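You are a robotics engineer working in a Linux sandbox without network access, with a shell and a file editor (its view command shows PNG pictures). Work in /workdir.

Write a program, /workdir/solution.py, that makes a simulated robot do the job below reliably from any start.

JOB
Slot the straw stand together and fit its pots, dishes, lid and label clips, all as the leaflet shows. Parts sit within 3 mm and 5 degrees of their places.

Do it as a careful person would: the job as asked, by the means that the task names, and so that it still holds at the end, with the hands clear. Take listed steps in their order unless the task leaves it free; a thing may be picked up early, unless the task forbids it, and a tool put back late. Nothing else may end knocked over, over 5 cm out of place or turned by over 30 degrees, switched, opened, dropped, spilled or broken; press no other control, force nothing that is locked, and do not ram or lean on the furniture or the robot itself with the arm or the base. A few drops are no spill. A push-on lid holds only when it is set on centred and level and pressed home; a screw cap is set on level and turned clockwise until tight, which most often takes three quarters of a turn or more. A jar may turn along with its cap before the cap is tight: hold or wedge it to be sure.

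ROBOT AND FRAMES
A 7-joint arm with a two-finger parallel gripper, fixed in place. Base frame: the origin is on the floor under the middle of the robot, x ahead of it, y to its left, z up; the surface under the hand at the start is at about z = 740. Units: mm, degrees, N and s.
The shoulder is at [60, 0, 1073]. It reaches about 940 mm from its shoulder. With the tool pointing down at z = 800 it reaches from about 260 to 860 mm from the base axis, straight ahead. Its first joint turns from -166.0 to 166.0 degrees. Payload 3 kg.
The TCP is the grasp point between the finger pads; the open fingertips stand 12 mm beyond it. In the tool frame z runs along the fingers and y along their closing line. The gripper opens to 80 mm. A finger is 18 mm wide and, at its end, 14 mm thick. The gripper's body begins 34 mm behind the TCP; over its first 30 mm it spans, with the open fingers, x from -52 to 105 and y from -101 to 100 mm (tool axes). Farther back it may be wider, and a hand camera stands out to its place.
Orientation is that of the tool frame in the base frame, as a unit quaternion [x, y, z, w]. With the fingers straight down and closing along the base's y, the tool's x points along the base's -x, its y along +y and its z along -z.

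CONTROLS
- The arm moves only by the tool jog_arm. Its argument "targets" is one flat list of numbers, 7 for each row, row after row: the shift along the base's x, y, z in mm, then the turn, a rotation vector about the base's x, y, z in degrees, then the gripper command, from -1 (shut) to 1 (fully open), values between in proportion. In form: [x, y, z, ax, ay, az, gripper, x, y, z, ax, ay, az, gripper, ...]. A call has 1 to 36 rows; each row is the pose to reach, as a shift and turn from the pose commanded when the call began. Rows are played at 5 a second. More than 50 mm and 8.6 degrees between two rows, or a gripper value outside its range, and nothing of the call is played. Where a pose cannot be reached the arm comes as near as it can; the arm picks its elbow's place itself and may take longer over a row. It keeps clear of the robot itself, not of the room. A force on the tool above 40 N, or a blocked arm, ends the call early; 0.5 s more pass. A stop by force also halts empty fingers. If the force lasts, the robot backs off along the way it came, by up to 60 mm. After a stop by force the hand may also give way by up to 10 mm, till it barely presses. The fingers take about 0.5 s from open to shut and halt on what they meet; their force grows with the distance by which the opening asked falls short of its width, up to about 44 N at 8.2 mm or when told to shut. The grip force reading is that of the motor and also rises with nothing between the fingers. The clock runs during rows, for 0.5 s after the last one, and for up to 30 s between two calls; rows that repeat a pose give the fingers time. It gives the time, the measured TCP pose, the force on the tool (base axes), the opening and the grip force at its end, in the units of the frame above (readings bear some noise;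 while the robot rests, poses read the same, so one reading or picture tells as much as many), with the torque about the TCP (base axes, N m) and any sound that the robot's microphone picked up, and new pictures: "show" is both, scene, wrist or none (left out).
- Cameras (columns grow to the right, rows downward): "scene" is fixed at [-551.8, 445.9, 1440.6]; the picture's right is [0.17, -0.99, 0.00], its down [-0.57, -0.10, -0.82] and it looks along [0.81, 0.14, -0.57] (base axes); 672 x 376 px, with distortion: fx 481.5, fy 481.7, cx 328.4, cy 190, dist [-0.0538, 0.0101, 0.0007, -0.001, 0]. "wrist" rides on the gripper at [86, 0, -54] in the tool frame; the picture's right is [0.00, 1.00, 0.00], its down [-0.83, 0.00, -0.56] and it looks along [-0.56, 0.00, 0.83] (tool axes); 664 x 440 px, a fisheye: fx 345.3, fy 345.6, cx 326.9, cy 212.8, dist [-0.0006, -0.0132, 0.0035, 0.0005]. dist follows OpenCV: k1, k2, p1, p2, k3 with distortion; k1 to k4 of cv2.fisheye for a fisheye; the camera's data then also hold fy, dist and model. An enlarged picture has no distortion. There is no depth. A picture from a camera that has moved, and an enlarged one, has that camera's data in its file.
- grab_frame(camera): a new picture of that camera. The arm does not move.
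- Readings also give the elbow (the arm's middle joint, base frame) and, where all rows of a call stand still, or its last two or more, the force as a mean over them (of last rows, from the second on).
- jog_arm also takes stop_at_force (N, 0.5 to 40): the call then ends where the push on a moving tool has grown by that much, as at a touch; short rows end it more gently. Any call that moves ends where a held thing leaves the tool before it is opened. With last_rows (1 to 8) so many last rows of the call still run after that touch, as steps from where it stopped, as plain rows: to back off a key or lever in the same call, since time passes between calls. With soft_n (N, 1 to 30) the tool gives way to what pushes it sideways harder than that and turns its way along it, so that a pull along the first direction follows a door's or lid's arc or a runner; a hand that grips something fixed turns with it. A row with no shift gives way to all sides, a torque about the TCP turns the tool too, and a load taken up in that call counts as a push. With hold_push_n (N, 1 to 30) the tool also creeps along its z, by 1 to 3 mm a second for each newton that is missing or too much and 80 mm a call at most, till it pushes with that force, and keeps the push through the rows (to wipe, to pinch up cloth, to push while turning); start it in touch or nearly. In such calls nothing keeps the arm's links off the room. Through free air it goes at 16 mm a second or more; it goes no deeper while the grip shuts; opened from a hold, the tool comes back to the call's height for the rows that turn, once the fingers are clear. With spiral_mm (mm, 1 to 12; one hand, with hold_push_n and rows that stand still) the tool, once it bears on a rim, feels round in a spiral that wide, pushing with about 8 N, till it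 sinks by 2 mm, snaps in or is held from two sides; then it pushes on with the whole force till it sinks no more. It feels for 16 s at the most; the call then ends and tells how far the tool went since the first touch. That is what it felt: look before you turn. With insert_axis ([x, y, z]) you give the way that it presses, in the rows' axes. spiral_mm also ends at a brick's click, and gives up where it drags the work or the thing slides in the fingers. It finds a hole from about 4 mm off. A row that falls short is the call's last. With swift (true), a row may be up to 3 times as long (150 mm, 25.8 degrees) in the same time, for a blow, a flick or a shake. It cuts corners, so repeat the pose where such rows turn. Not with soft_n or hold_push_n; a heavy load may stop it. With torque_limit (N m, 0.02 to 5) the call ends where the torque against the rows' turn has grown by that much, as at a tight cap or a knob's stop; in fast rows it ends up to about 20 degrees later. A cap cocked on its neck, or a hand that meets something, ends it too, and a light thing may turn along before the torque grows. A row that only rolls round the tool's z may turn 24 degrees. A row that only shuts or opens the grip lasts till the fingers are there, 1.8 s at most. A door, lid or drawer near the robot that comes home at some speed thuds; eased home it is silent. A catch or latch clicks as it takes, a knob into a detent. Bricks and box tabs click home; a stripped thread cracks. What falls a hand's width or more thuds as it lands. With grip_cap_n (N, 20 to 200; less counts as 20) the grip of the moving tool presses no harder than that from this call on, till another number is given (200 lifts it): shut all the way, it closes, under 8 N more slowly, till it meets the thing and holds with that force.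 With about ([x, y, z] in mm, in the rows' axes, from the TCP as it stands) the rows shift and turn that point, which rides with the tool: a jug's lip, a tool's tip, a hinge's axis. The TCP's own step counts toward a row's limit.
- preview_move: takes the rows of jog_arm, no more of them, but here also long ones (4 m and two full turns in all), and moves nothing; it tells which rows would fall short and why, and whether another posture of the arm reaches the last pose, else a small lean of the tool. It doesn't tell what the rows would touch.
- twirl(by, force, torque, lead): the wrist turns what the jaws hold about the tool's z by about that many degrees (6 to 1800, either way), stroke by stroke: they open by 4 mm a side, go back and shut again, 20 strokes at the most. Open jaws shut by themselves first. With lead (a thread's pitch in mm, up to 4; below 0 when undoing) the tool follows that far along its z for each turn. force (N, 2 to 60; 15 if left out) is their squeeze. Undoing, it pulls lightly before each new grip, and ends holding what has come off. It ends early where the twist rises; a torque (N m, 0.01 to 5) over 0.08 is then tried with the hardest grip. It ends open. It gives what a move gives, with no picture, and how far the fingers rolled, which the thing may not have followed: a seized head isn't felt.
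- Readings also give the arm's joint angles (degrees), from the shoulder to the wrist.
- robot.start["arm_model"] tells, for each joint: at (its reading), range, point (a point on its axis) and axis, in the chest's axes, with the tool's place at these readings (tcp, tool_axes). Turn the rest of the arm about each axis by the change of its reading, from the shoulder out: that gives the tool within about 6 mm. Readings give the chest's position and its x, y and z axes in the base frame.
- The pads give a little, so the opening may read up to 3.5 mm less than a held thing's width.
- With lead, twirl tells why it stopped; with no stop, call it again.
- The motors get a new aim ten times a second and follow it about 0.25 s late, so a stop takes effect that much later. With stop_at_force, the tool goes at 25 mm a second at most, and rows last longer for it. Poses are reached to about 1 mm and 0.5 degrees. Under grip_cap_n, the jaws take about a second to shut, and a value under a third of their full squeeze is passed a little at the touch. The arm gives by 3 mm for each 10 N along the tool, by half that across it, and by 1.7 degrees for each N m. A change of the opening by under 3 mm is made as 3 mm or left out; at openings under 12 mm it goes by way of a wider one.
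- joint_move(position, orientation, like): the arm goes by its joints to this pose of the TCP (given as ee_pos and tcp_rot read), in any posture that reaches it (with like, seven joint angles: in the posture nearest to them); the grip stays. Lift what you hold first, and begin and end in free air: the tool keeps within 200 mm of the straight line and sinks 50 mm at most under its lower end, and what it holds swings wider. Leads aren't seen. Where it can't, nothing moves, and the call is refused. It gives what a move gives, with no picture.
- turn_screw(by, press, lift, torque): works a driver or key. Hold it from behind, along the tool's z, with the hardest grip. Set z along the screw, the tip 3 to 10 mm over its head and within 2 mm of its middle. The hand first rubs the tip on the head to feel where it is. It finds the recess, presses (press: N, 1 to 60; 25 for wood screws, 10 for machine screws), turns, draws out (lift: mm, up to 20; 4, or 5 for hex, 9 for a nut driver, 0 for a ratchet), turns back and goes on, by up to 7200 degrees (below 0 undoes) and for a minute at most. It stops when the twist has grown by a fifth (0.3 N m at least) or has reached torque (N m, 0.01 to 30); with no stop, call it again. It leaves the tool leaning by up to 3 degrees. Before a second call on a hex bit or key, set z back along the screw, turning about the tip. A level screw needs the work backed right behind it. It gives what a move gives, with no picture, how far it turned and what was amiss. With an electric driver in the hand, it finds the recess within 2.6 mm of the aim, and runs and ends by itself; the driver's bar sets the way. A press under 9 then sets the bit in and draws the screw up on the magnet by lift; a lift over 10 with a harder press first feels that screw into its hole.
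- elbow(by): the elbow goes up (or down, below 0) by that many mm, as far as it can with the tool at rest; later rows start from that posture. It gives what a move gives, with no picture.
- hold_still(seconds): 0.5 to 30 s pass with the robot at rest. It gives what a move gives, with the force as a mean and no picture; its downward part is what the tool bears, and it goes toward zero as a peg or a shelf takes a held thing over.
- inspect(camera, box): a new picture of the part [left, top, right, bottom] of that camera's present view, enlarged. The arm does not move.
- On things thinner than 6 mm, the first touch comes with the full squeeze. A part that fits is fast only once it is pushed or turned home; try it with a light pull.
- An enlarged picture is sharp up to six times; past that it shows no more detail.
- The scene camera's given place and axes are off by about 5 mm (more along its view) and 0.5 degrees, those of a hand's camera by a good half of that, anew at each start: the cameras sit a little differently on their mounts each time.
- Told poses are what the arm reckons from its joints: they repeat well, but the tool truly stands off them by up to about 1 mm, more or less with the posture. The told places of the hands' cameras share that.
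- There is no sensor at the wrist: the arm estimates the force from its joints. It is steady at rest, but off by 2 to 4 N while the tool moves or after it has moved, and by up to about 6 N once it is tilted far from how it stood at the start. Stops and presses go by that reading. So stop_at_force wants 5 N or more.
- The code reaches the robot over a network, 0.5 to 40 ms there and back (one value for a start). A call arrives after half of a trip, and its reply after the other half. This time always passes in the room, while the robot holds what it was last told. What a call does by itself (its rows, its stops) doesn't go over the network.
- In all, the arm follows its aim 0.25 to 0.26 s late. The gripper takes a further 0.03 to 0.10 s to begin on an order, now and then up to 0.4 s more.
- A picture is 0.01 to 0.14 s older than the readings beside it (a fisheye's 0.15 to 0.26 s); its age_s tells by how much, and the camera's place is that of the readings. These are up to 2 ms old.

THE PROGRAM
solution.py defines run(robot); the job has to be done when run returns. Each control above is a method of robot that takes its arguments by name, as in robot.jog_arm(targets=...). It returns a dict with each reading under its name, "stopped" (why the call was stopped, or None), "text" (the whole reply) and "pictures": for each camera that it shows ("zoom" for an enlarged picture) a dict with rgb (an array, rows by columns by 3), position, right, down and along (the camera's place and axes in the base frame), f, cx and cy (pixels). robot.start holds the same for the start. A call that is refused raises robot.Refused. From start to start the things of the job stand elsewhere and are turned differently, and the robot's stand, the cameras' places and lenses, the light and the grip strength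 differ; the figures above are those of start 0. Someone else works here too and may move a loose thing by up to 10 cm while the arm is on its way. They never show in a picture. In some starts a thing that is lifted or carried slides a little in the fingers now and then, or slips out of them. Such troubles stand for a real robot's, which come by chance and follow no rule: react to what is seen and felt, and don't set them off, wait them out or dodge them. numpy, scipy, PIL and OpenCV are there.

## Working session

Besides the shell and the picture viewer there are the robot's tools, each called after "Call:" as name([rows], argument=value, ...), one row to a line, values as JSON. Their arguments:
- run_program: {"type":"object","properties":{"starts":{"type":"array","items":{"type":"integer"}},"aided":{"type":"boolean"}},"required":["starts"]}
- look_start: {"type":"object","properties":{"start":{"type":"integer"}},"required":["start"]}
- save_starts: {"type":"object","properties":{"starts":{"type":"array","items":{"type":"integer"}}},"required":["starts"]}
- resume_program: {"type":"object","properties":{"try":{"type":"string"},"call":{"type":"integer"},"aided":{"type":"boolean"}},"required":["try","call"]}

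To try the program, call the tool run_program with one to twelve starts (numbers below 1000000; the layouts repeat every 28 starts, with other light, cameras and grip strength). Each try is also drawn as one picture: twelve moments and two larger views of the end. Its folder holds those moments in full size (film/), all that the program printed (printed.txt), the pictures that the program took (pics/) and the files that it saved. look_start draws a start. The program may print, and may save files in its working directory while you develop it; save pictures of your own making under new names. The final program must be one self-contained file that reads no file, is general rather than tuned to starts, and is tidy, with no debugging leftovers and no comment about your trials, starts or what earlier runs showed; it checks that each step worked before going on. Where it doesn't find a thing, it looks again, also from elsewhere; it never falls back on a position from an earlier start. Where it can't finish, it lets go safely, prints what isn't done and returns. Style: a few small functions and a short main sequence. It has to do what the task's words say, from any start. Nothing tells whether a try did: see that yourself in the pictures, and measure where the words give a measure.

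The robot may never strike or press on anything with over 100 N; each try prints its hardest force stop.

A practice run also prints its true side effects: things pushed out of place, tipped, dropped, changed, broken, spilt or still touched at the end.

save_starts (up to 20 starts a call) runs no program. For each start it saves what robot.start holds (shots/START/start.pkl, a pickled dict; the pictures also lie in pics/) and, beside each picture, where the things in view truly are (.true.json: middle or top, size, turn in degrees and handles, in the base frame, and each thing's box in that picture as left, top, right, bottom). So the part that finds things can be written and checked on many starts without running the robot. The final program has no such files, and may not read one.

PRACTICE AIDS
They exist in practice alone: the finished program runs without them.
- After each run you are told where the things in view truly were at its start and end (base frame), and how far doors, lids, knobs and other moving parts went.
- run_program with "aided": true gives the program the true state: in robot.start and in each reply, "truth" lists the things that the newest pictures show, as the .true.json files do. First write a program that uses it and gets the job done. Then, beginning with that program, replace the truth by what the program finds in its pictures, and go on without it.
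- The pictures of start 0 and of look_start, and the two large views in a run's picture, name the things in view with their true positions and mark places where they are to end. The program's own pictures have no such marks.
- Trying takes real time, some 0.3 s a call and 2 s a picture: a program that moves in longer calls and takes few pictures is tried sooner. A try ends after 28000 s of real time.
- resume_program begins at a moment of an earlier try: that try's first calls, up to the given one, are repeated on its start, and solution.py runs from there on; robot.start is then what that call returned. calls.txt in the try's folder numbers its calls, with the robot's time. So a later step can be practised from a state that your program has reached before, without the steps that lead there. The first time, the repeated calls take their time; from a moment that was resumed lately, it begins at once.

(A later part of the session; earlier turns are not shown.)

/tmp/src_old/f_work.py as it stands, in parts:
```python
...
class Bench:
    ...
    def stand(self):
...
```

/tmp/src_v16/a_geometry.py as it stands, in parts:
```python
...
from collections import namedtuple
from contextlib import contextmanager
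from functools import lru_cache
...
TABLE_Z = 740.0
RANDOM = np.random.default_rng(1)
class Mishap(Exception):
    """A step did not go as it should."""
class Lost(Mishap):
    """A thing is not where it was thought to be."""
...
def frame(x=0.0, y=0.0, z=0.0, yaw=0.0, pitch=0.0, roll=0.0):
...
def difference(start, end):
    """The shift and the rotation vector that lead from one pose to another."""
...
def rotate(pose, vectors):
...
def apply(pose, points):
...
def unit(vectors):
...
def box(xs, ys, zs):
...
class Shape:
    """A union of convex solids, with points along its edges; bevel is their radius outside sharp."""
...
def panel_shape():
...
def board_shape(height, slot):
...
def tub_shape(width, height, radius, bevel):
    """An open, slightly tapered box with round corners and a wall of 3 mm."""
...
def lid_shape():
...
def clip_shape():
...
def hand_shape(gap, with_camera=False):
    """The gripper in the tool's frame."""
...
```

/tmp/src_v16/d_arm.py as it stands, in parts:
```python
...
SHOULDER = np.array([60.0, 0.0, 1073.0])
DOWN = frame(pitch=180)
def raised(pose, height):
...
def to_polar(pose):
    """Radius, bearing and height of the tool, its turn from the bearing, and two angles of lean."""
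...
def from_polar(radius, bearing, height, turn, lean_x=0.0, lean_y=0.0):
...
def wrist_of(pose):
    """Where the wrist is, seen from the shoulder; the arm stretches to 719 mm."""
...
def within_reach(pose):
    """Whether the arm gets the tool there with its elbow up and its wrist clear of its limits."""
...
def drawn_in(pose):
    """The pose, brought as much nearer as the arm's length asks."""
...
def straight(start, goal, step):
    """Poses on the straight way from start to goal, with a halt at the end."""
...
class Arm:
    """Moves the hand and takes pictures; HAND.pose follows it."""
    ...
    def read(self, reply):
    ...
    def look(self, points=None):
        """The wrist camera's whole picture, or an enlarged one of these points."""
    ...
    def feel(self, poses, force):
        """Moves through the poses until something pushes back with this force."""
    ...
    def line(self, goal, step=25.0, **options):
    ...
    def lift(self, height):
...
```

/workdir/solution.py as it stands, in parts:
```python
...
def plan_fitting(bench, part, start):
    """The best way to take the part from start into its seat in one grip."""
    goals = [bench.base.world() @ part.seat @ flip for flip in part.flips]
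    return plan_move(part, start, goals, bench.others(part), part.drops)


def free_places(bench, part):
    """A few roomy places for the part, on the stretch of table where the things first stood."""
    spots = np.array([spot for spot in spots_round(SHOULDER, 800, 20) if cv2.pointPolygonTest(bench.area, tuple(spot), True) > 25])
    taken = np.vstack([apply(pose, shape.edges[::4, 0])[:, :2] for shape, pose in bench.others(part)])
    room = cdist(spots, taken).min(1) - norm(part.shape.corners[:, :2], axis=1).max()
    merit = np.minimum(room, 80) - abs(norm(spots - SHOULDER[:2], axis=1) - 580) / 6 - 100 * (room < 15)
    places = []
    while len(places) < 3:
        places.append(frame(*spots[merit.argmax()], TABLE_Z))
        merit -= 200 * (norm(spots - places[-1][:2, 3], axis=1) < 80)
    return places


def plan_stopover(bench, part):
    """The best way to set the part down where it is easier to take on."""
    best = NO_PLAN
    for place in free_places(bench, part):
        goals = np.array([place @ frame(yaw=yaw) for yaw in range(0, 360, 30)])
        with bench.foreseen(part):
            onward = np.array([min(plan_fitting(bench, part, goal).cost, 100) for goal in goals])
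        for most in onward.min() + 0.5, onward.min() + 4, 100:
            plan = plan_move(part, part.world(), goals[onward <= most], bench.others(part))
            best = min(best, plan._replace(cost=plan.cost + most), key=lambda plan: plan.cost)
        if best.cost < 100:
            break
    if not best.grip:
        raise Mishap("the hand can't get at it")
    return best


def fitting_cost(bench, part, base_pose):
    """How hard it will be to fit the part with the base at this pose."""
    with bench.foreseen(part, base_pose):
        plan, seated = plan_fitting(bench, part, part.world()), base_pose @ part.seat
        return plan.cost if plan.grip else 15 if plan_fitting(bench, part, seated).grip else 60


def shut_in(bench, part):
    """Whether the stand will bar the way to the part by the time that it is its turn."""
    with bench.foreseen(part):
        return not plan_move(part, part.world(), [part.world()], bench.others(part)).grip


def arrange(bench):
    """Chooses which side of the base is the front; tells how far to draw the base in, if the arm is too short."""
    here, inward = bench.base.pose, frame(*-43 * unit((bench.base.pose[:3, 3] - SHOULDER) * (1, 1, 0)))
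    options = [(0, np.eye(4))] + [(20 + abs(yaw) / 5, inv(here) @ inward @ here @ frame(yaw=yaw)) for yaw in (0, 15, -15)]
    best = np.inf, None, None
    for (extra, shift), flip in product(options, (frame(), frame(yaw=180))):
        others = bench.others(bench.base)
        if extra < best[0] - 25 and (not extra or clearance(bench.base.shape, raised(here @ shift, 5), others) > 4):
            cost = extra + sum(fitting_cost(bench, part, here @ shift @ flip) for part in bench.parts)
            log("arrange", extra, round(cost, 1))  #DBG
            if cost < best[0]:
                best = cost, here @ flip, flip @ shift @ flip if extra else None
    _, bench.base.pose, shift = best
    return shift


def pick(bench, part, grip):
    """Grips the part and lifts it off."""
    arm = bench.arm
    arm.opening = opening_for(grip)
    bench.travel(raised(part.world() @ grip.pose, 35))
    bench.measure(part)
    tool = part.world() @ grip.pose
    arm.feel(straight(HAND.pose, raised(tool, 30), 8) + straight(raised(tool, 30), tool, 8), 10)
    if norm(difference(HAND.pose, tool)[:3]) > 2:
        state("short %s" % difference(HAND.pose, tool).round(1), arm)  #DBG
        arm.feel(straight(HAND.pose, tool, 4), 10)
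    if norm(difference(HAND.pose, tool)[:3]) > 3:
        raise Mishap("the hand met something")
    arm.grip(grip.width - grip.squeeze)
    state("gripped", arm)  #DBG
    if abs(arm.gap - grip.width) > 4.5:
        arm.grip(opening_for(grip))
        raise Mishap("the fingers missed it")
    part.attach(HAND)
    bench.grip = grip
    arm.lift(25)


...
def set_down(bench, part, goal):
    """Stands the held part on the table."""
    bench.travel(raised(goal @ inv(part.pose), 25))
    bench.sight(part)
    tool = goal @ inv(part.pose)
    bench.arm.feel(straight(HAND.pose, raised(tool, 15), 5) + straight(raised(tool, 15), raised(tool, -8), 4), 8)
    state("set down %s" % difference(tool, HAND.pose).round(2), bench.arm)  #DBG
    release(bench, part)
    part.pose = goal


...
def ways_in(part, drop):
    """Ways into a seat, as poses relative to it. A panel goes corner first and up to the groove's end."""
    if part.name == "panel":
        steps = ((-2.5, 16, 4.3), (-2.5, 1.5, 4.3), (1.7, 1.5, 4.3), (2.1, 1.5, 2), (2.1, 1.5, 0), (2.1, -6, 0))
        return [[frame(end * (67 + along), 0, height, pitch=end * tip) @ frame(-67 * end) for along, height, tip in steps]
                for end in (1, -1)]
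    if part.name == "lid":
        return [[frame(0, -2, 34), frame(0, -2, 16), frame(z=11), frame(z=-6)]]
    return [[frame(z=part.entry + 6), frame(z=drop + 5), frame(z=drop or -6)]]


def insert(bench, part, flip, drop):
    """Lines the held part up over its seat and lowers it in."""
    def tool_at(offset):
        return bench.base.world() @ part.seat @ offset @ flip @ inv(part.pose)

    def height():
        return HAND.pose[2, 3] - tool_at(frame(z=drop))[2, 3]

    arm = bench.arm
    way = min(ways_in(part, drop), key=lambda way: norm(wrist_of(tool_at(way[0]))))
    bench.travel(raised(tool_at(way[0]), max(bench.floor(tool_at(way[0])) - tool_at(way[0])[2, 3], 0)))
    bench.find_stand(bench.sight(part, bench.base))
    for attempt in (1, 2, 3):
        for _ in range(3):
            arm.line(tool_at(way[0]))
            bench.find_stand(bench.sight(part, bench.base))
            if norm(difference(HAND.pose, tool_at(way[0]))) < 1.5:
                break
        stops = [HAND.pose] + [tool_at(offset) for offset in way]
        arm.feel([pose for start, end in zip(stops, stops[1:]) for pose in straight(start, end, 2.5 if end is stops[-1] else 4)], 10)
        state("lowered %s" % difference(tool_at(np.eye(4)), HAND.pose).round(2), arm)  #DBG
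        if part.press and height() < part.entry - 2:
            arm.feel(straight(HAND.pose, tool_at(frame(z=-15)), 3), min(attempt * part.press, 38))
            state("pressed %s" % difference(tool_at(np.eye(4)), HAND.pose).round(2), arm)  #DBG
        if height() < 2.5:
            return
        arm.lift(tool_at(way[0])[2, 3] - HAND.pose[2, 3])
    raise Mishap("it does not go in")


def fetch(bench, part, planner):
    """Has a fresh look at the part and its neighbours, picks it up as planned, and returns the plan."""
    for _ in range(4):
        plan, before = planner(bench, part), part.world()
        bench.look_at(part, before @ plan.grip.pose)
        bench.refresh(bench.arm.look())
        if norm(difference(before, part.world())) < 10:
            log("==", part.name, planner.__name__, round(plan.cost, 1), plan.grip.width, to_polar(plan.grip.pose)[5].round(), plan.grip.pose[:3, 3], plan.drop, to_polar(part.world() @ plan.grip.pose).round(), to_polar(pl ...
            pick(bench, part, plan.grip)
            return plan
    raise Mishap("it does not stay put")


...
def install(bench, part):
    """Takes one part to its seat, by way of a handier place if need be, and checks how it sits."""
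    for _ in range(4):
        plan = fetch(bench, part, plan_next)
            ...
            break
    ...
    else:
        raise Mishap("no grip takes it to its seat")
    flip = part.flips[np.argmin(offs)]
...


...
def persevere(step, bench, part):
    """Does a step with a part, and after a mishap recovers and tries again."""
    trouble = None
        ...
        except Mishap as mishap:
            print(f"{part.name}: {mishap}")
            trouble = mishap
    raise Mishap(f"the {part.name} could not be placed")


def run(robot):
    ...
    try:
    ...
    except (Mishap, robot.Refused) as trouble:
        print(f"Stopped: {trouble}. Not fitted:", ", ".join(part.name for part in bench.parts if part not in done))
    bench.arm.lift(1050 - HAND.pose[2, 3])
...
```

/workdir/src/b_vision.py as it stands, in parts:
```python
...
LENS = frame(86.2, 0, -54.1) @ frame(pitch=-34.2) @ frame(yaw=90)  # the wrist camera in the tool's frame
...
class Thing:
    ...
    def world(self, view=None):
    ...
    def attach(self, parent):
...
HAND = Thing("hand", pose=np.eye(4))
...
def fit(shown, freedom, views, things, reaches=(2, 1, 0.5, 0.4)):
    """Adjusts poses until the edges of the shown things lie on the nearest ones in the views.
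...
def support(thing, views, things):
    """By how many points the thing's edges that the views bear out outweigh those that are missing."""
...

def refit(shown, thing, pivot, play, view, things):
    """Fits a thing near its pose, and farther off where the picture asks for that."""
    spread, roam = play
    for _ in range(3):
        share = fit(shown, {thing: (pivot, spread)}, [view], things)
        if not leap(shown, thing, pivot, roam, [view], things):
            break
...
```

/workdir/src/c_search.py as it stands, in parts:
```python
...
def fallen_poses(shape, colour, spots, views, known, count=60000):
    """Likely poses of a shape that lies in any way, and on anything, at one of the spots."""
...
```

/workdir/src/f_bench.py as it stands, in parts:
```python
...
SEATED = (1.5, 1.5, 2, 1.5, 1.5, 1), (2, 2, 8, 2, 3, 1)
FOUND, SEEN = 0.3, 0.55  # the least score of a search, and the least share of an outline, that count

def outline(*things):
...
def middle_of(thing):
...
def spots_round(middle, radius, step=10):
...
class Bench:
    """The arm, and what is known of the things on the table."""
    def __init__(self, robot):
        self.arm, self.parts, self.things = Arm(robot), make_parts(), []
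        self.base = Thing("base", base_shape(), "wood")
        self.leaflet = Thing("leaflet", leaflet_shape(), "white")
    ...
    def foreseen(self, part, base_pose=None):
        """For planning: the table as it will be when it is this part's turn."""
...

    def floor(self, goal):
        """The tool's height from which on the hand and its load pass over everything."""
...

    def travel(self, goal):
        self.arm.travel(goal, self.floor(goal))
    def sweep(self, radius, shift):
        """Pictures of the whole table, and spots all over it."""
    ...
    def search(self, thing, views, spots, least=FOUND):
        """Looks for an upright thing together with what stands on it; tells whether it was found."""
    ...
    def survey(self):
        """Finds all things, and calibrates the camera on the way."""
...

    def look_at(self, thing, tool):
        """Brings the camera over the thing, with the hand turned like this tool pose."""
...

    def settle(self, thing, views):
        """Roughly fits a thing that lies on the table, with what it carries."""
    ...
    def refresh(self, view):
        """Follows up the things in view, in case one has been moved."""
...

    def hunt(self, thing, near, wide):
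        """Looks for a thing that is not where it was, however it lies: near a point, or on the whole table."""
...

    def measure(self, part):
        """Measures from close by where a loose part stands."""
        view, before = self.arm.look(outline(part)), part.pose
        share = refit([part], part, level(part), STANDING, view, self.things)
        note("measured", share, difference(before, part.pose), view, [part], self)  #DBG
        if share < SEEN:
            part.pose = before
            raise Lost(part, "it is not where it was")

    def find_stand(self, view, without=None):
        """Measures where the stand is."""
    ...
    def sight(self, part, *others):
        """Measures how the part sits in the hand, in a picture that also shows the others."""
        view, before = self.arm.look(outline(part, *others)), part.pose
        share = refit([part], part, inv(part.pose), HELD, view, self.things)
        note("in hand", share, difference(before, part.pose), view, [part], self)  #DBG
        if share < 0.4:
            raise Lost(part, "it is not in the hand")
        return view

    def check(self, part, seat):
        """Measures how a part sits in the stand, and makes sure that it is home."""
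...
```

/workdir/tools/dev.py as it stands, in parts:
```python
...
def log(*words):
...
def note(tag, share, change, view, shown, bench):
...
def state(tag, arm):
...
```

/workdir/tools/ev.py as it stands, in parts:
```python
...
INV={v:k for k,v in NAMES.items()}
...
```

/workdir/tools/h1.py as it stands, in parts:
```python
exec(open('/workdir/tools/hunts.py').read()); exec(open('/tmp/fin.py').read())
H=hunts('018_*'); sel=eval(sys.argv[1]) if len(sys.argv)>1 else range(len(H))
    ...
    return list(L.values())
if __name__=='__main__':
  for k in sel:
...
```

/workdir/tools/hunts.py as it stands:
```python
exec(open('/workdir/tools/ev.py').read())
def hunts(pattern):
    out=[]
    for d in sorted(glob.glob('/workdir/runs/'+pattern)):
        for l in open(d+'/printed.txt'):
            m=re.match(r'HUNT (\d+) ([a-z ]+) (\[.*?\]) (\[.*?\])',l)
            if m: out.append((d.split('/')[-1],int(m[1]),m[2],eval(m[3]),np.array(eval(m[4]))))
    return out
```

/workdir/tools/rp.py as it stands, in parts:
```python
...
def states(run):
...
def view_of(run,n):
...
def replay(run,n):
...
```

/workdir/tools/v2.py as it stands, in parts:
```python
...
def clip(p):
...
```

```bash
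cd /workdir && cat > src/e_plan.py <<'P'


# ---------------------------------------------------------------- the parts and how to hold them

# A grip's pose is the tool's in the part's frame. A squeeze below 0 spreads the fingers inside the part.
# A pinch on a lying slab comes along the slab's normal, and ends by push mm deeper than its pose.
Grip = namedtuple("Grip", "cost pose width squeeze normal push", defaults=(12.0, None, 0.0))
Plan = namedtuple("Plan", "cost grip goal drop seat", defaults=(0, None))  # let go by drop above the goal
NO_PLAN = Plan(np.inf, None, None)
WRIST = Shape([box((-85, 85), (-85, 85), (-80, 80))], spacing=10.0)


def grips(spots, closing, width, squeeze=12.0, sides=(0, 180)):
    """Grips from above at the spots (x, y, z, cost) that lean about the closing line; side 180 has the camera at +x."""
    return [Grip(cost + (lean / 15) ** 2 / 2 + abs(lean) / 20, frame(x, y, z, closing + side, lean) @ DOWN, width, squeeze)
            for x, y, z, cost in spots for side in sides for lean in range(-50, 51, 5)]


def all_round(spots, closing, width, step=10):
    """Grips for a fallen part, from all round the closing line."""
    turns = [frame(yaw=closing + side, pitch=lean) @ DOWN for side in (0, 180) for lean in range(0, 360, step)]
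    return [Grip(12 + norm(spot[:2]) / 40, frame(*spot) @ turn, width) for spot in spots for turn in turns]


def pinches(spots, leans=range(-45, 46, 15), depths=((10, 0), (6, 0.5), (4.5, 2), (3, 4)), push=2.0):
    """Grips on the edges of a lying slab, at spots (x, from z, to z, cost); depths are the fingertips', with a cost."""
    found = []
    for (x, low, high, cost), (depth, shallow), askew in product(spots, depths, (0, 10, -10, 20, -20)):
        deeper, width = (high - low) * abs(np.sin(np.radians(askew))), (high - low) * np.cos(np.radians(askew))
        for face, side, lean in product((1, -1), (0, 180), leans) if depth + deeper < 19 else ():
            tip = frame(x, face * (4 - depth - deeper / 2), (low + high) / 2, roll=90 * face + askew)
            found.append(Grip(12 + cost + shallow + abs(askew) / 8 + abs(lean) / 60,
                              tip @ frame(yaw=side, pitch=lean) @ frame(9 * np.sign(lean), 0, -12),
                              width, 12.0, np.array([0, face, 0]), push))
    return found


def panel_grips():
    """The usual grips, which let the camera see the near end, and those for a fallen panel."""
    usual = (grips([(18, 0, 66, 0), (18, 0, 73, 1.5), (24, 0, 79, 2), (36, 0, 84, 3)], 0, 8, sides=[180])
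             + grips([(12, 0, 66, 3), (12, 0, 73, 4.5), (-26, 0, 61, 5.5)], 0, 8, sides=[0]))
    spots = [(x, 0, z) for x, z in ((-54, 16), (-34, 42), (4, 62), (54, 84), (54, 50), (54, 12), (14, 12), (-24, 12))]
    return usual, all_round(spots, 0, 8, 15) + pinches([(-62.6, 0, 46, 1), (-13, 0, 76, 0)])


def board_grips(height, slot):
    """A board too tall for the hand's span is pinched with a finger's corner in a slot."""
    spots = [(x, 0, height - depth, (x - 40) / 10 + cost) for x in (40, 55, 70)
             for depth, cost in ((26, 0), (16, 1.5), (8, 3), (3, 4), (0, 5)) if depth < height / 2]
    usual = grips(spots, 0, 8, sides=[180]) + grips(np.array(spots) * (-1, 1, 1, 1), 0, 8, sides=[0])
    faces = all_round(box((-93, -70, -40, 40, 70, 93), [0], (4, 12, height - 12, height - 4)), 0, 8, 15)
    if height > 76:
        return usual, faces + pinches([(0, slot, height, 6)], (45, -45), [(1.4, 0)], 4.0)
    return usual, faces + pinches([(x, 0, height, abs(x) / 40) for x in (-60, -20, 20, 60)])


def tub_grips(width, height, wall=3):
    sides = [(x, side * (width - wall) / 2, height - 5, 3 + abs(x) / 10) for side in (1, -1) for x in (0, 18, -18)]
    ends = [(side * (37 - wall / 2), y, height + rise, cost) for side in (1, -1)
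            for y, rise, cost in ((0, -5, 4), (3.5, 3.5, 6), (-3.5, 3.5, 6))]
    inside = [(0, 0, height + rise, cost) for rise, cost in ((-1, 0), (2, 0.5))]
    outside = [(x, 0, height - 10, 2 + abs(x) / 10) for x in (0, 18, -18)]
    lengthwise = [(0, y, height - 6, 8) for y in (0, 6, -6)]
    usual = (grips(inside, 90, 40, -9) + grips(outside, 0, width) + grips(lengthwise, 90, 74)
             + grips(sides, 0, wall) + grips(ends, 90, wall))
    levels, inset = (8, height - 8), width / 2 - 10
    return usual, all_round(box((-24, 0, 24), [0], levels), 0, width - 2) + all_round(box([0], (-inset, 0, inset), levels), 90, 73)


def lid_grips():
    usual = [grip for closing in range(0, 180, 30)
             for grip in grips([(0, 0, z, abs(closing - 90) / 60 + z / 2 - 13) for z in (26, 28)], closing, 17.4)]
    return usual, all_round(box((-26, 0, 26), [0], (3, 10, 17)), 0, 36) + all_round(box([0], (-14, 0, 14), (3, 10, 17)), 90, 73.6)


def clip_grips():
    usual = grips([(x, 0, 28, abs(x) / 8) for x in (0, 16, -16)], 0, 14.6)
    return usual, all_round(box((-22, 0, 22), [0], (7, 27)), 0, 14.6) + all_round(box([0], (-10, 0, 10), (1, 17, 33)), 90, 61.4, 5)


def stance(shape, pitch, roll):
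    """The pose of a shape that is turned like this and set down at the origin."""
    turn = frame(pitch=pitch, roll=roll)
    return frame(*-rotate(turn, shape.middle)[:2], -rotate(turn, shape.corners)[:, 2].min()) @ turn


class Part(Thing):
    """A part of the stand. Its seat is its place on the base, into which it slides by entry mm.

    Its stances are the ways to set it down: upright first, then each a new grip away from the one before."""

    def __init__(self, name, shape, colour, ways, stances, seat, entry, press=0.0):
        super().__init__(name, shape, colour)
        self.grips, self.rescues = (list(some) for some in ways)
        self.stances = [[stance(shape, *turn) for turn in turns] for turns in [[(0, 0)], *stances]]
        self.seat, self.entry, self.press, self.source = seat, entry, press, None
        self.seats = [seat] + [seat @ frame(yaw=180)] * (name != "panel")
        self.drops = (0, 20, 26) if name == "medium board" else (0,)

    def distrust(self, failed):
        """Makes the grips that are like a failed one dearer."""
        for some in self.grips, self.rescues:
            some[:] = [grip._replace(cost=grip.cost + 4 * (abs(grip.pose - failed.pose) < (0.2, 0.2, 0.2, 10)).all())
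                       for grip in some]


def make_parts():
    """The parts in the leaflet's order. On the base, x is to the right and y to the back."""
    on_end, flat = [(90, 0), (-90, 0)], [(0, 90), (0, -90)]
    panel = "panel", panel_shape(), "brown", panel_grips(), [on_end[:1], flat]
    pot, dish = tub_shape(52, 100, 7.8, 1.2), tub_shape(36, 46, 5.5, 0.6)
    boards = (("tall", 120, 45.5, 54, 90), ("medium", 66, 33.5, -8, 66), ("low", 36, 18.5, -54, 36))
    sides = (("green", -42), ("yellow", 42))
    lid_stances = [(0, 35), (0, -35), (50, 0), (-50, 0)], [(0, 119), (0, -119)]
    return ([Part(*panel, frame(x, 0, 8, 90), 10) for x in (0, -84, 84)]
            + [Part(f"{size} board", board_shape(height, slot), "wood", board_grips(height, slot), [on_end, flat],
                    frame(0, y, 18), entry) for size, height, slot, y, entry in boards]
            + [Part(f"{colour} pot", pot, colour, tub_grips(52, 100), [flat + on_end], frame(x, 23, 18), 120) for colour, x in sides]
            + [Part("dish", dish, "white", tub_grips(36, 46), [flat + on_end], frame(x, -31, 18), 66) for _, x in sides]
            + [Part("lid", lid_shape(), "brown", lid_grips(), lid_stances, frame(-42, -31, 56), 28, press=20)]
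            + [Part(f"{colour} clip", clip_shape(), colour, clip_grips(), [flat], frame(x, 54, 126), 12, press=15)
               for colour, x in sides])


def opening_for(grip):
    return min(grip.width + grip.squeeze, 80)


def backed_off(grip, pose, distance):
    """The tool at this distance along its way to or from a part at this pose."""
    tool = pose @ grip.pose
    way = rotate(pose, grip.normal) if grip.push else unit((0, 0, 1) - tool[2, 1] * tool[:3, 1])
    return frame(*distance * way) @ tool


def clearance(shape, pose, others):
    """How far a shape at this pose stays from the table and the other (shape, pose) pairs, up to 10 mm."""
    points, middle = apply(pose, shape.edges[:, 0]), apply(pose, shape.middle[None])
    least = min(apply(pose, shape.corners)[:, 2].min() - TABLE_Z, 10)
    for other, place in others:
        if least > -2 and norm(apply(place, other.middle[None]) - middle) < shape.radius + other.radius + 10:
            local = apply(inv(place), points)
            near = ((local > other.corners.min(0) - 10) & (local < other.corners.max(0) + 10)).all(1)
            if near.any():
                back = apply(inv(pose) @ place, other.edges[:, 0])
                least = min(least, other.distance(local[near]).min(), shape.distance(back).min())
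    return least


def hand_cost(part, grip, pose, others, rise=25):
    """The cost of having the open hand round the part at this pose; infinite where it can't be."""
    tool = pose @ grip.pose
    lean = np.degrees(np.arccos(np.clip(-tool[2, 2], -1, 1)))
    if lean > 72 or not (within_reach(tool) and within_reach(raised(tool, rise))):
        return np.inf
    hand, near = hand_shape(round(opening_for(grip)), True), [(part.shape, pose)] + others
    room = clearance(hand, tool, near)
    if room > 1.8 and (grip.push or abs(tool[2, 1]) > 0.1):
        room = min(room, clearance(hand, backed_off(grip, pose, 30), near))
    if room > 1.8 and grip.squeeze < 0:
        room = min(room, clearance(hand_shape(grip.width + 2), tool, others) + 1)
    if room <= 1.8 or clearance(WRIST, frame(*SHOULDER + wrist_of(tool), to_polar(tool)[1]), others) < 0:
        return np.inf
    return max(4.5 - room, 0) / 2 + max(norm(wrist_of(tool)) - 700, 0) / 5 + max(lean - 45, 0) / 6


def plan_move(part, choice, start, goals, others, drops=(0,)):
    """The best of a choice of grips to take the part from start to one of the goals, or NO_PLAN."""
    best = NO_PLAN
    for grip in sorted(choice, key=lambda grip: grip.cost):
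        if grip.cost >= best.cost:
            break
        upright_enough = [goal for goal in goals if goal[2, :3] @ grip.pose[:3, 2] < -0.3]
        cost = grip.cost + hand_cost(part, grip, start, others) if upright_enough else np.inf
        for drop, goal in product(drops, upright_enough):
            if cost + drop / 5 < best.cost:
                total = cost + drop / 5 + hand_cost(part, grip, raised(goal, drop), others, part.entry + 8)
                if total < best.cost:
                    best = Plan(total, grip, goal, drop)
    return best
P
python3 - <<'P'
s=open('src/f_bench.py').read()
s=s.replace('''FOUND, SEEN = 0.3, 0.55  # the least score of a search, and the least share of an outline, that count''',
'''FOUND = 0.3  # the least score of a search that counts
SEEN, SURE = 0.55, 0.75  # the least share of its outline that shows a thing: where it is expected, and elsewhere''')
a=s.index('    def floor(self'); b=s.index('    def travel(self')
s=s[:a]+'''    def held(self):
        return [part for part in self.parts if part.parent is HAND]

    def holds(self):
        """Whether the fingers stand as they do on the gripped part."""
        return abs(self.arm.gap - self.grip.width) < min(4.5, 0.7 * self.grip.width)

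    def floor(self, goal):
        """The tool's height from which on the hand and its load pass over everything."""
        top = outline(*(thing for thing in self.things if thing not in self.held() + [self.leaflet]))[:, 2].max()
        load = np.vstack([hand_shape(80, True).corners] + [apply(part.pose, part.shape.corners) for part in self.held()])
        return max(top, TABLE_Z + 100) + 25 - min(rotate(pose, load)[:, 2].min() for pose in (HAND.pose, goal, DOWN))

'''+s[b:]
a=s.index('    def look_at(self'); b=s.index('    def settle(self')
s=s[:a]+'''    def look_at(self, point, radius, turn):
        """Brings the camera over what lies within radius of the point, with the hand at this turn."""
        tool = from_polar(*to_polar(frame(*point))[:3], turn)
        slant = rotate(tool, np.array([-0.4, 0, 0.92]))
        pose = frame(*point - (tool @ LENS)[:3, 3]) @ tool
        distance = max(2.5 * radius, 170, (pose[2, 3] - self.floor(tool)) / slant[2])
        if not self.held():
            self.arm.opening = 80
        self.travel(frame(*-distance * slant) @ pose)

    def circle(self, point, radius, points=None):
        """Pictures from four sides: whole ones, or enlarged ones of the points."""
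        turns, views = [-90, 0, 90, 180], []
        for turn in turns if to_polar(HAND.pose)[3] < 45 else turns[::-1]:
            self.look_at(point, radius, turn)
            views.append(self.arm.look(points))
        return views

'''+s[b:]
a=s.index('    def hunt(self'); b=s.index('    def measure(self')
s=s[:a]+'''    def likeliest(self, part, poses, views):
        """Gives the part that one of the poses, each fitted anew, that the views bear out best; tells its share."""
        best, middle = (-np.inf, 0.0, poses[0]), frame(*part.shape.middle)
        for part.pose in poses:
            with suppress(Lost):
                share = fit([part], {part: (middle, (5, 5, 5, 5, 5, 5))}, views, self.things, (4, 2.5, 1.5, 1, 0.6, 0.4))
                apart = min(norm(middle_of(part) - middle_of(other)) for other in self.things) > 5
                if apart and clearance(part.shape, part.pose, self.others()) > -3.5:
                    best = max(best, (support(part, views, self.things), share, part.pose), key=lambda entry: entry[0])
                    log("pose", round(share, 2), round(support(part, views, self.things)), middle_of(part).round(), round(part.pose[2, 2], 2))  #DBG
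        _, share, part.pose = best
        return share

    def hunt(self, thing, wide):
        """Finds a thing again, however it lies: near where it was, or on the whole table."""
        near = np.r_[middle_of(thing)[:2], TABLE_Z + 30]
        views, spots = self.circle(near, 130), spots_round(near, 280)
        if thing in self.parts:
            thing.attach(None)
            self.things = [other for other in self.things if other is not thing]
        self.refresh(views[0])
        if wide:
            more, spots = self.sweep(600, RANDOM.uniform(-3, 13))
            views, spots = views + more, np.array([spot for spot in spots if cv2.pointPolygonTest(self.area, spot, True) > -250])
        if not (self.locate(thing, views, spots) if thing in self.parts else self.search(thing, views, spots)):
            raise Lost(thing, f"the {thing.name} is not to be seen")

    def locate(self, part, views, spots):
        """Looks for a fallen part in the views and makes sure of it from close by; tells whether it was found."""
        before, middle = part.pose, frame(*part.shape.middle)
        guesses = [before, self.base.pose @ part.seat] + [part.source] * (part.source is not None)
        self.likeliest(part, [*fallen_poses(part.shape, part.colour, spots, views, self.things), *guesses], views)
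        close = self.circle(middle_of(part), part.shape.radius, outline(part))
        flips = [frame(), frame(yaw=180), frame(pitch=180), frame(roll=180)]
        share = self.likeliest(part, [part.pose @ middle @ flip @ inv(middle) for flip in flips], close)
        note("located", share, np.r_[middle_of(part), np.degrees(np.arccos(part.pose[2, 2]))], close[-1], [part], self)  #DBG
        if share < SURE:
            part.pose = before
            return False
        self.things.append(part)
        return True

'''+s[b:]
s=s.replace('''        view, before = self.arm.look(outline(part, *others)), part.pose
''','''        view, before = self.arm.look(outline(part, *others)), part.pose
        if not self.holds():
            raise Mishap("it has slipped out")
''')
s=s.replace('''            raise Lost(part, "it is not in the hand")''','''            raise Mishap("it does not sit in the hand as it did")''')
a=s.index('    def check(self')
s=s[:a]+'''    def is_home(self, part):
        """Whether the part, as it was last measured, sits in its seat."""
        middle = frame(*part.shape.middle)
        offs = [difference(self.base.pose @ seat @ middle, part.world() @ middle) for seat in part.seats]
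        return any(norm(off[:3]) < 2.4 and norm(off[3:]) < 4 for off in offs)

    def check(self, part):
        """Makes sure that a part is home: in one picture, or else together with one from the other side."""
        turns = [to_polar(self.base.pose @ frame(yaw=yaw) @ DOWN)[3] for yaw in (55, 125)]
        part.attach(self.base)
        seat, views = min(part.seats, key=lambda seat: norm(difference(seat, part.pose))), []
        for turn in sorted(np.clip(turns, -100, 190), key=lambda turn: abs(turn - 45)):
            part.pose = seat
            self.look_at(middle_of(part), part.shape.radius, turn)
            views.append(self.arm.look(outline(part, self.base)))
            self.find_stand(views, part)
            share = refit([part], part, np.eye(4), SEATED, views, self.things)
            note("checked", share, difference(seat @ frame(*part.shape.middle), part.pose @ frame(*part.shape.middle)), views[-1], [part], self)  #DBG
            if share > SEEN and self.is_home(part):
                part.pose = seat
                return
        raise Mishap("it is not home")
'''
s=s.replace('''    def find_stand(self, view, without=None):''','''    def find_stand(self, views, without=None):''')
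s=s.replace('''STANDING, view, self.things)
        note("stand", share, difference(before, self.base.pose)[[0, 1, 2, 5]], view,''','''STANDING, views, self.things)
        note("stand", share, difference(before, self.base.pose)[[0, 1, 2, 5]], views[-1],''')
s=s.replace("STANDING, view, self.things)","STANDING, [view], self.things)").replace("HELD, view, self.things)","HELD, [view], self.things)")
s=s.replace('''        view, before = self.arm.look(outline(part)), part.pose''','''        view, before = self.arm.look(outline(part)), part.pose''')
s=s.replace('''            raise Lost(part, "it is not where it was")''','''            raise Mishap("it is not where it was")''')
s=s.replace("self.arm, self.parts, self.things = Arm(robot), make_parts(), []","self.arm, self.parts, self.things = Arm(robot), make_parts(), []\n        self.grip = self.shift = self.area = None")
open('src/f_bench.py','w').write(s)
s=open('src/b_vision.py').read()
s=s.replace("def refit(shown, thing, pivot, play, view, things):","def refit(shown, thing, pivot, play, views, things):").replace("spread)}, [view], things)","spread)}, views, things)").replace("roam, [view], things)","roam, views, things)").replace("where the picture asks for that","where the views ask for that")
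open('src/b_vision.py','w').write(s)
s=open('src/a_geometry.py').read()
s=s.replace("import contextmanager","import contextmanager, suppress")
open('src/a_geometry.py','w').write(s)
P
cat > src/g_work.py <<'P'


# ---------------------------------------------------------------- planning the moves

def plan_fitting(bench, part, start):
    """The best way to take the part from start into its seat in one grip."""
    plan = plan_move(part, part.grips, start, bench.base.pose @ part.seats, bench.others(part), part.drops)
    return plan._replace(seat=inv(bench.base.pose) @ plan.goal) if plan.grip else plan


def free_places(bench, part):
    """A few roomy places for the part, on the stretch of table where the things first stood."""
    spots = np.array([spot for spot in spots_round(SHOULDER, 800, 20) if cv2.pointPolygonTest(bench.area, spot, True) > 25])
    taken = np.vstack([apply(pose, shape.edges[::4, 0])[:, :2] for shape, pose in bench.others(part)])
    room = cdist(spots, taken).min(1) - norm(part.shape.corners[:, :2], axis=1).max()
    merit = np.minimum(room, 80) - abs(norm(spots - SHOULDER[:2], axis=1) - 580) / 6 - 100 * (room < 15)
    places = []
    while len(places) < 4:
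        places.append(frame(*spots[merit.argmax()], TABLE_Z))
        merit -= 200 * (norm(spots - places[-1][:2, 3], axis=1) < 80)
    return places


def stands_at(bench, part, place, stances):
    """The poses in these stances, turned any way, for which there is room at the place."""
    poses = [place @ frame(yaw=yaw) @ pose for pose in stances for yaw in range(0, 360, 30)]
    return [pose for pose in poses if clearance(part.shape, raised(pose, 7), bench.others(part)) > 6]


def plan_upright(bench, part, choice):
    """The best way to stand the part upright where it is easy to take on."""
    best = NO_PLAN
    for place in free_places(bench, part):
        goals = stands_at(bench, part, place, part.stances[0])
        with bench.foreseen(part):
            onward = [min(plan_fitting(bench, part, goal).cost, 100) for goal in goals]
        for most in {min(min(onward, default=100) + slack, 100) for slack in (0.5, 4, 100)}:
            handy = [goal for goal, cost in zip(goals, onward) if cost <= most]
            plan = plan_move(part, choice, part.world(), handy, bench.others(part))
            best = min(best, plan._replace(cost=plan.cost + most), key=lambda plan: plan.cost)
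        if best.cost < 100:
            break
    return best


def plan_turning(bench, part, choice, rank):
    """A way to set a fallen part down in a stance of this rank, from which a new grip turns it further up."""
    others = bench.others(part)
    for place in free_places(bench, part):
        goals, better = (stands_at(bench, part, place, part.stances[k]) for k in (rank, rank - 1))
        while (plan := plan_move(part, choice, part.world(), goals, others)).grip:
            if plan_move(part, part.grips + part.rescues, plan.goal, better, others).grip:
                return plan
            goals = [goal for goal in goals if goal is not plan.goal]
    return NO_PLAN


def plan_stopover(bench, part):
    """The best way to set the part down so that it is easier to take on."""
    start, others = part.world(), bench.others(part)
    for some in part.grips, part.rescues:
        choice = [grip for grip in some if hand_cost(part, grip, start, others) < np.inf]
        if choice and (plan := plan_upright(bench, part, choice)).grip:
            return plan
    choice += [grip for grip in part.grips if hand_cost(part, grip, start, others) < np.inf]
    for rank in range(1, len(part.stances)):
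        if (plan := plan_turning(bench, part, choice, rank)).grip:
            return plan
    raise Mishap("the hand can't get at it")


def plan_next(bench, part):
    plan = plan_fitting(bench, part, part.world())
    return plan if plan.grip else plan_stopover(bench, part)


def fitting_cost(bench, part, base_pose):
    """How hard it will be to fit the part with the base at this pose."""
    with bench.foreseen(part, base_pose):
        plan, seated = plan_fitting(bench, part, part.world()), base_pose @ part.seat
        return plan.cost if plan.grip else 18 if plan_fitting(bench, part, seated).grip else 60


def shut_in(bench, part):
    """Whether the stand will bar the way to the part by the time that it is its turn."""
    with bench.foreseen(part):
        return not plan_move(part, part.grips, part.world(), [part.world()], bench.others(part)).grip


def arrange(bench):
    """Chooses which side of the base is the front; tells how far to draw the base in, if the arm is too short."""
    here, inward = bench.base.pose, frame(*-43 * unit((bench.base.pose[:3, 3] - SHOULDER) * (1, 1, 0)))
    options = [(0, np.eye(4))] + [(20 + abs(yaw) / 5, inv(here) @ inward @ here @ frame(yaw=yaw)) for yaw in (0, 15, -15)]
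    best = np.inf, None, None
    for (extra, shift), flip in product(options, (frame(), frame(yaw=180))):
        others = bench.others(bench.base)
        if extra < best[0] - 33 and (not extra or clearance(bench.base.shape, raised(here @ shift, 5), others) > 4):
            cost = extra + sum(fitting_cost(bench, part, here @ shift @ flip) for part in bench.parts)
            log("arrange", extra, round(cost, 1))  #DBG
            if cost < best[0]:
                best = cost, here @ flip, flip @ shift @ flip if extra else None
    _, bench.base.pose, shift = best
    return shift


# ---------------------------------------------------------------- the work

def pick(bench, part, grip):
    """Grips the part and lifts it off."""
    arm = bench.arm
    arm.opening, bench.grip = opening_for(grip), grip
    bench.travel(backed_off(grip, part.world(), 35))
    bench.measure(part)
    over, tool, deepest = (backed_off(grip, part.world(), distance) for distance in (30, 0, -grip.push))
    arm.feel(straight(HAND.pose, over, 8) + straight(over, deepest, 8), 10)
    if norm(difference(HAND.pose, tool)[:3]) > 2 + grip.push:
        state("short %s" % difference(HAND.pose, tool).round(1), arm)  #DBG
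        arm.feel(straight(HAND.pose, deepest, 4), 10)
    if norm(difference(HAND.pose, deepest)[:3]) > 3 + grip.push:
        part.distrust(grip)
        raise Mishap("the hand met something")
    arm.grip(grip.width - grip.squeeze)
    state("gripped %s" % difference(HAND.pose, tool).round(1), arm)  #DBG
    if not bench.holds():
        arm.grip(opening_for(grip))
        part.distrust(grip)
        raise Mishap("the fingers missed it")
    part.source = part.world()
    part.attach(HAND)
    arm.lift(25)


def release(bench, part):
    """Lets the part go and takes the hand off it."""
    part.attach(None)
    bench.arm.grip(opening_for(bench.grip))
    way = backed_off(bench.grip, part.pose, 35) @ inv(part.pose @ bench.grip.pose)
    bench.arm.line(drawn_in(way @ HAND.pose), 10)


def lower(bench, part, goal, leeway):
    """Sets the held part down by feel, from leeway mm above its goal."""
    tool = goal @ inv(part.pose)
    start = raised(tool, leeway)
    bench.arm.feel(straight(HAND.pose, start, 5) + straight(start, raised(tool, -8), 4), 8)
    state("set down %s" % difference(tool, HAND.pose).round(2), bench.arm)  #DBG
    release(bench, part)
    part.pose = goal


def set_down(bench, part, goal):
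    """Stands the held part on the table."""
    bench.travel(raised(goal @ inv(part.pose), 25))
    bench.sight(part)
    if norm(difference(raised(goal, 25), part.world())[3:]) > 1.5:
        bench.arm.line(raised(goal @ inv(part.pose), 25))
        bench.sight(part)
    lower(bench, part, goal, 15)


def put_aside(bench, part):
    """Sets the held part down on the best free place that the present grip allows, however it sits in the hand."""
    goals = [(3 * rank + norm(difference(goal, part.world())) / 300, goal) for rank, stances in enumerate(part.stances)
             for place in free_places(bench, part) for goal in stands_at(bench, part, place, stances)]
    others = bench.others(part)
    _, goal = min(goals or [(0, part.source)], key=lambda entry: entry[0] + hand_cost(part, bench.grip, entry[1], others))
    bench.travel(raised(goal @ inv(part.pose), 90))
    lower(bench, part, goal, 90)


def ways_in(part, drop):
    """Ways into a seat, as poses relative to it. A panel goes corner first and up to the groove's end."""
    if part.name == "panel":
        steps = ((-2.5, 16, 4.3), (-2.5, 1.5, 4.3), (1.7, 1.5, 4.3), (2.1, 1.5, 2), (2.1, 1.5, 0), (2.1, -6, 0))
        return [[frame(end * (67 + along), 0, height, pitch=end * tip) @ frame(-67 * end) for along, height, tip in steps]
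                for end in (1, -1)]
    if part.name == "lid":
        return [[frame(0, -2, 34), frame(0, -2, 16), frame(z=11), frame(z=-6)]]
    return [[frame(z=part.entry + 6), frame(z=drop + 5), frame(z=drop or -6)]]


def insert(bench, part, seat, drop):
    """Lines the held part up over its seat and lowers it in; presses it home where it clicks in or binds."""
    def tool_at(offset):
        return bench.base.pose @ part.seat @ offset @ inv(part.seat) @ seat @ inv(part.pose)

    def height():
        return HAND.pose[2, 3] - tool_at(frame(z=drop))[2, 3]

    arm = bench.arm
    way = min(ways_in(part, drop), key=lambda way: norm(wrist_of(tool_at(way[0]))))
    bench.travel(raised(tool_at(way[0]), max(bench.floor(tool_at(way[0])) - tool_at(way[0])[2, 3], 0)))
    bench.find_stand([bench.sight(part, bench.base)])
    for attempt, aside in enumerate((0, 0.8, -0.8), 1):
        for _ in range(3):
            arm.line(tool_at(way[0]))
            bench.find_stand([bench.sight(part, bench.base)])
            if norm(difference(HAND.pose, tool_at(way[0]))) < 1.5:
                break
        stops = [HAND.pose] + [tool_at(frame(aside * ("board" in part.name)) @ offset) for offset in way]
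        arm.feel([pose for start, end in zip(stops, stops[1:]) for pose in straight(start, end, 2.5 if end is stops[-1] else 4)], 10)
        state("lowered %s" % difference(tool_at(np.eye(4)), HAND.pose).round(2), arm)  #DBG
        if height() + drop < part.entry - 2 and (part.press or height() > 2.5):
            arm.feel(straight(HAND.pose, tool_at(frame(z=drop or -15)), 3), min(attempt * part.press, 38) or 18)
            state("pressed %s" % difference(tool_at(np.eye(4)), HAND.pose).round(2), arm)  #DBG
        if height() < 2.5:
            return
        arm.lift(tool_at(way[0])[2, 3] - HAND.pose[2, 3])
    raise Mishap("it does not go in")


def fetch(bench, part, planner):
    """Has a fresh look at the part and its neighbours, picks it up as planned, and returns the plan."""
    for _ in range(4):
        plan, before = planner(bench, part), part.world()
        bench.look_at(middle_of(part), part.shape.radius, to_polar(before @ plan.grip.pose)[3])
        bench.refresh(bench.arm.look())
        if norm(difference(before, part.world())) < 10:
            log("==", part.name, "fit" if plan.seat is not None else "stopover %.1f" % plan.goal[2, 2], round(plan.cost, 1), round(plan.grip.width), plan.grip.pose[:3, 3].round(), plan.drop, to_polar(part.world() @ plan.grip.pose).round(), to_polar(plan.goal @ plan.grip.pose).round())  #DBG
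            pick(bench, part, plan.grip)
            return plan
    raise Mishap("it does not stay put")


def bring_in(bench, part):
    set_down(bench, part, fetch(bench, part, plan_stopover).goal)


def draw_in_stand(bench):
    """Slides the stand nearer by the panel that the hand still holds."""
    goal = bench.base.pose @ bench.shift
    bench.arm.line(goal @ inv(bench.base.pose) @ HAND.pose, 4, stop_at_force=15)
    bench.base.pose, bench.shift = goal, None


def install(bench, part):
    """Takes one part to its seat, by way of handier places if need be, and checks how it sits."""
    for _ in range(6):
        if bench.is_home(part):
            return bench.check(part)
        plan = fetch(bench, part, plan_next)
        if plan.seat is None:
            set_down(bench, part, plan.goal)
            continue
        insert(bench, part, plan.seat, plan.drop)
        if bench.shift is not None:
            draw_in_stand(bench)
        release(bench, part)
        part.pose = bench.base.pose @ plan.seat
    raise Mishap("no grip takes it to its seat")


def recover(bench, part, trouble, wide):
    """Frees the hand after a mishap, and finds again what may have moved."""
    if part.parent is HAND and not bench.holds():
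        part.attach(None)
    bench.arm.lift(max(bench.floor(HAND.pose) - HAND.pose[2, 3], 0))
    if isinstance(trouble, Lost) and trouble.thing not in bench.parts:
        bench.hunt(trouble.thing, wide)
    if part.parent is HAND:
        put_aside(bench, part)
    bench.hunt(part, wide)


def persevere(step, bench, part):
    """Does a step with a part, and after a mishap recovers and tries again."""
    trouble, misses = None, 0
    for _ in range(8):
        try:
            if trouble:
                misses += 1
                recover(bench, part, trouble, misses % 2 == 0)
                misses = 0
            return step(bench, part)
        except Mishap as mishap:
            print(f"{part.name}: {mishap}")
            trouble = mishap
    raise Mishap(f"the {part.name} could not be placed")


def run(robot):
    bench = Bench(robot)
    done = []
    try:
        bench.survey()
        bench.shift = arrange(bench)
        for part in bench.parts[6:]:
            if shut_in(bench, part):
                persevere(bring_in, bench, part)
        for part in bench.parts:
            persevere(install, bench, part)
            done.append(part)
    except (Mishap, robot.Refused) as trouble:
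        print(f"Stopped: {trouble}. Not fitted:", ", ".join(part.name for part in bench.parts if part not in done))
    bench.arm.lift(1050 - HAND.pose[2, 3])
P
cat > tools/h3.py <<'P'
# offline: find each dropped part in its wide views, then plan the whole rescue
exec(open('/workdir/tools/hunts.py').read())
H=hunts('018_*'); log=lambda *a:None
for k in eval(sys.argv[1]):
    run,i,name,nums,near=H[k]; b,v=replay(run,nums[0]); views=[view_of(run,n) for n in nums]; part=b.parts[i]
    b0,_=replay(run,13); area=cv2.convexHull(outline(b0.base,*b0.rests,*b0.parts)[:,:2].astype(np.float32)); source=part.world(); b,v=replay(run,nums[0]); b.area=area
    t0=time.time(); before=part.pose; part.parent=None
    share=b.likeliest(part,[*fallen_poses(part.shape,part.colour,spots_round(near,280),views,b.things),b.base.pose@part.seat,source],views)
    T=[x for n in nums for x in states(run)[1][n]['truth'] or [] if x['name']==INV[part.name]]
    x=min(T,key=lambda x:norm(middle_of(part)-x['centre'])) if T else None
    e=(norm(middle_of(part)-x['centre']),np.degrees(np.arccos(np.clip(part.pose[2,2],-1,1)))-x['tilt']) if x else (np.nan,np.nan)
    out='%d %s tilt %s share %.2f err %.0f,%.0f %.0fs:'%(k,name,x and x['tilt'],share,*e,time.time()-t0); b.things.append(part)
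    if e[0]<8:
      with b.foreseen(b.parts[0]):
        for _ in range(5):
            t0=time.time()
            if b.is_home(part): out+=' home'; break
            try: p=plan_next(b,part)
            except Mishap: out+=' STUCK %.0fs'%(time.time()-t0); break
            L=lambda T:np.degrees(np.arccos(-T[2,2]))
            out+=' | %s c%.0f w%.0f %.0f>%.0f %.0fs'%('fit' if p.seat is not None else 'z%.1f'%p.goal[2,2],p.cost,p.grip.width,L(part.world()@p.grip.pose),L(p.goal@p.grip.pose),time.time()-t0)
            if p.seat is not None: break
            part.pose=p.goal
    print(out,flush=True)
P
export OMP_NUM_THREADS=1; (timeout 560 python3 tools/h3.py '[0,5,10,11,12,17,18,22,23,26,31]' > /tmp/o1 2>&1 &  timeout 560 python3 tools/h3.py '[32,33,37,42,43,47,48,53,54,55,59]' > /tmp/o2 2>&1; wait); cat /tmp/o1 /tmp/o2 | cut -c1-200
```

```text
0 low board tilt 90 share 0.91 err 1,1 9s: STUCK 1s
5 tall board tilt 95 share 0.90 err 2,-0 9s: | z0.0 c21 w74 23>45 0s | z1.0 c14 w8 45>45 0s | fit c0 w8 0>0 0s
10 medium board tilt 70 share 0.86 err 2,0 10s: STUCK 1s
11 panel tilt 0 share 0.82 err 3,2 8s: | fit c0 w8 6>5 0s
12 tall board tilt 0 share 0.96 err 2,0 10s: | fit c0 w8 0>0 0s
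17 panel tilt 8 share 0.86 err 2,0 10s: | fit c0 w8 13>5 0s
18 low board tilt 72 share 0.21 err 209,-70 10s:
22 panel tilt 95 share 0.91 err 1,-0 8s: | z0.0 c13 w8 25>30 1s | fit c11 w8 65>25 0s
23 tall board tilt 80 share 0.93 err 1,-0 10s: | z0.0 c21 w74 38>45 0s | fit c9 w8 55>35 0s
26 medium board tilt 111 share 0.85 err 3,6 8s: STUCK 0s
31 low board tilt 48 share 0.94 err 1,0 8s: | z0.0 c15 w36 58>45 4s | z1.0 c10 w8 65>25 1s | fit c2 w8 0>0 0s
32 panel tilt 0 share 0.86 err 1,0 9s: | fit c4 w8 0>0 0s
33 tall board tilt 0 share 0.97 err 1,0 10s: | fit c0 w8 0>0 0s
37 medium board tilt 81 share 0.94 err 1,-0 9s: STUCK 0s
42 low board tilt 43 share 0.60 err 283,45 8s:
43 medium board tilt 96 share 0.87 err 1,1 10s: STUCK 0s
47 low board tilt 86 share 0.85 err 1,-2 10s: | z0.0 c20 w36 23>60 2s | z1.0 c13 w8 65>25 1s | fit c2 w8 0>0 0s
/workdir/tools/h3.py:20: RuntimeWarning: invalid value encountered in arccos
  L=lambda T:np.degrees(np.arccos(-T[2,2]))
48 medium board tilt 39 share 0.77 err 2,102 10s: | z0.0 c22 w65 49>60 6s | z1.0 c22 w8 45>45 3s | fit c10 w8 nan>0 1s
53 low board tilt 0 share 0.96 err 2,0 9s: | fit c2 w8 0>0 0s
54 panel tilt 88 share 0.82 err 3,-1 9s: STUCK 1s
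55 tall board tilt 90 share 0.91 err 2,1 9s: STUCK 0s
59 panel tilt 0 share 0.88 err 2,1 7s: | fit c0 w8 5>5 0s
```

```bash
cd /workdir && sed -i 's/if apart and clearance(part.shape, part.pose, self.others()) > -3.5:/if apart and outline(part)[:, 2].min() > TABLE_Z - 6:/' src/f_bench.py && cat > tools/h4.py <<'P'
exec(open('/workdir/tools/hunts.py').read())
from collections import Counter
H=hunts('018_*'); log=lambda *a:None; import os
def found(k):
    run,i,name,nums,near=H[k]; b0,_=replay(run,13); area=cv2.convexHull(outline(b0.base,*b0.rests,*b0.parts)[:,:2].astype(np.float32)); source=b0.parts[i].world()
    b,v=replay(run,nums[0]); b.area=area; part=b.parts[i]; part.parent=None; f=f'/tmp/found{k}.npy'
    if not os.path.exists(f):
        views=[view_of(run,n) for n in nums]
        b.likeliest(part,[*fallen_poses(part.shape,part.colour,spots_round(near,280),views,b.things),b.base.pose@part.seat,source],views); np.save(f,part.pose)
    part.pose=np.load(f); b.things.append(part); return b,part
if __name__=='__main__':
  for k in eval(sys.argv[1]):
    b,part=found(k); C=Counter(); best={}
    print(k,part.name,'x',part.pose[2,0].round(2),'z',part.pose[2,2].round(2),'low',(outline(part)[:,2].min()-740).round(1),'r',to_polar(part.pose)[0].round())
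    for g in part.rescues:
        tool=part.pose@g.pose
        if not g.push or tool[2,2]>-0.3: continue
        if not (within_reach(tool) and within_reach(raised(tool,25))): C['reach']+=1; continue
        hand=hand_shape(round(opening_for(g)),True)
        r={'table':clearance(hand,tool,[])}
        for t in b.things: r[t.name+'*'*(t is part)]=min(r.get(t.name+'*'*(t is part),10),clearance(hand,frame(z=500)@tool,[(t.shape,frame(z=500)@t.world())]))
        bad=tuple(n for n,c in r.items() if c<=1.8); C[bad]+=1; best[bad]=max(best.get(bad,-99),min(r.values()))
    print('   ',[(n,c,round(float(best.get(n,0)),1)) for n,c in C.most_common() if len(n)<2 or n=='reach'])
P
export OMP_NUM_THREADS=1; (timeout 560 python3 tools/h4.py '[0,10,26,18]' > /tmp/o1 2>&1 &  timeout 560 python3 tools/h4.py '[37,43,54,55]' > /tmp/o2 2>&1; wait); cat /tmp/o1 /tmp/o2 | cut -c1-250
```

```text
0 low board x -0.01 z -0.02 low -0.9 r 527.0
    [('reach', 130, 0.0), (('board rest',), 76, -1.8)]
10 medium board x 0.13 z 0.34 low -0.5 r 662.0
    [('reach', 241, 0.0), (('panel',), 10, -12.5)]
26 medium board x 0.0 z -0.46 low -1.6 r 606.0
    [('reach', 206, 0.0), (('table',), 116, -2.8)]
18 low board x 0.07 z 0.31 low -1.3 r 602.0
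    [('reach', 308, 0.0), (('table',), 8, -9.6), (('dish',), 6, -10.7)]
37 medium board x 0.01 z 0.16 low -1.1 r 728.0
    [('reach', 389, 0.0), (('tall board',), 2, -3.6)]
43 medium board x 0.11 z -0.12 low 0.3 r 737.0
    [('reach', 260, 0.0), (('panel',), 39, 1.2)]
54 panel x 0.05 z 0.05 low 6.1 r 544.0
    [('reach', 94, 0.0), (('panel*',), 2, -0.1), ((), 2, 1.8), (('panel rest',), 1, 1.5)]
55 tall board x 0.01 z -0.01 low 15.6 r 699.0
    [('reach', 12, 0.0)]
```

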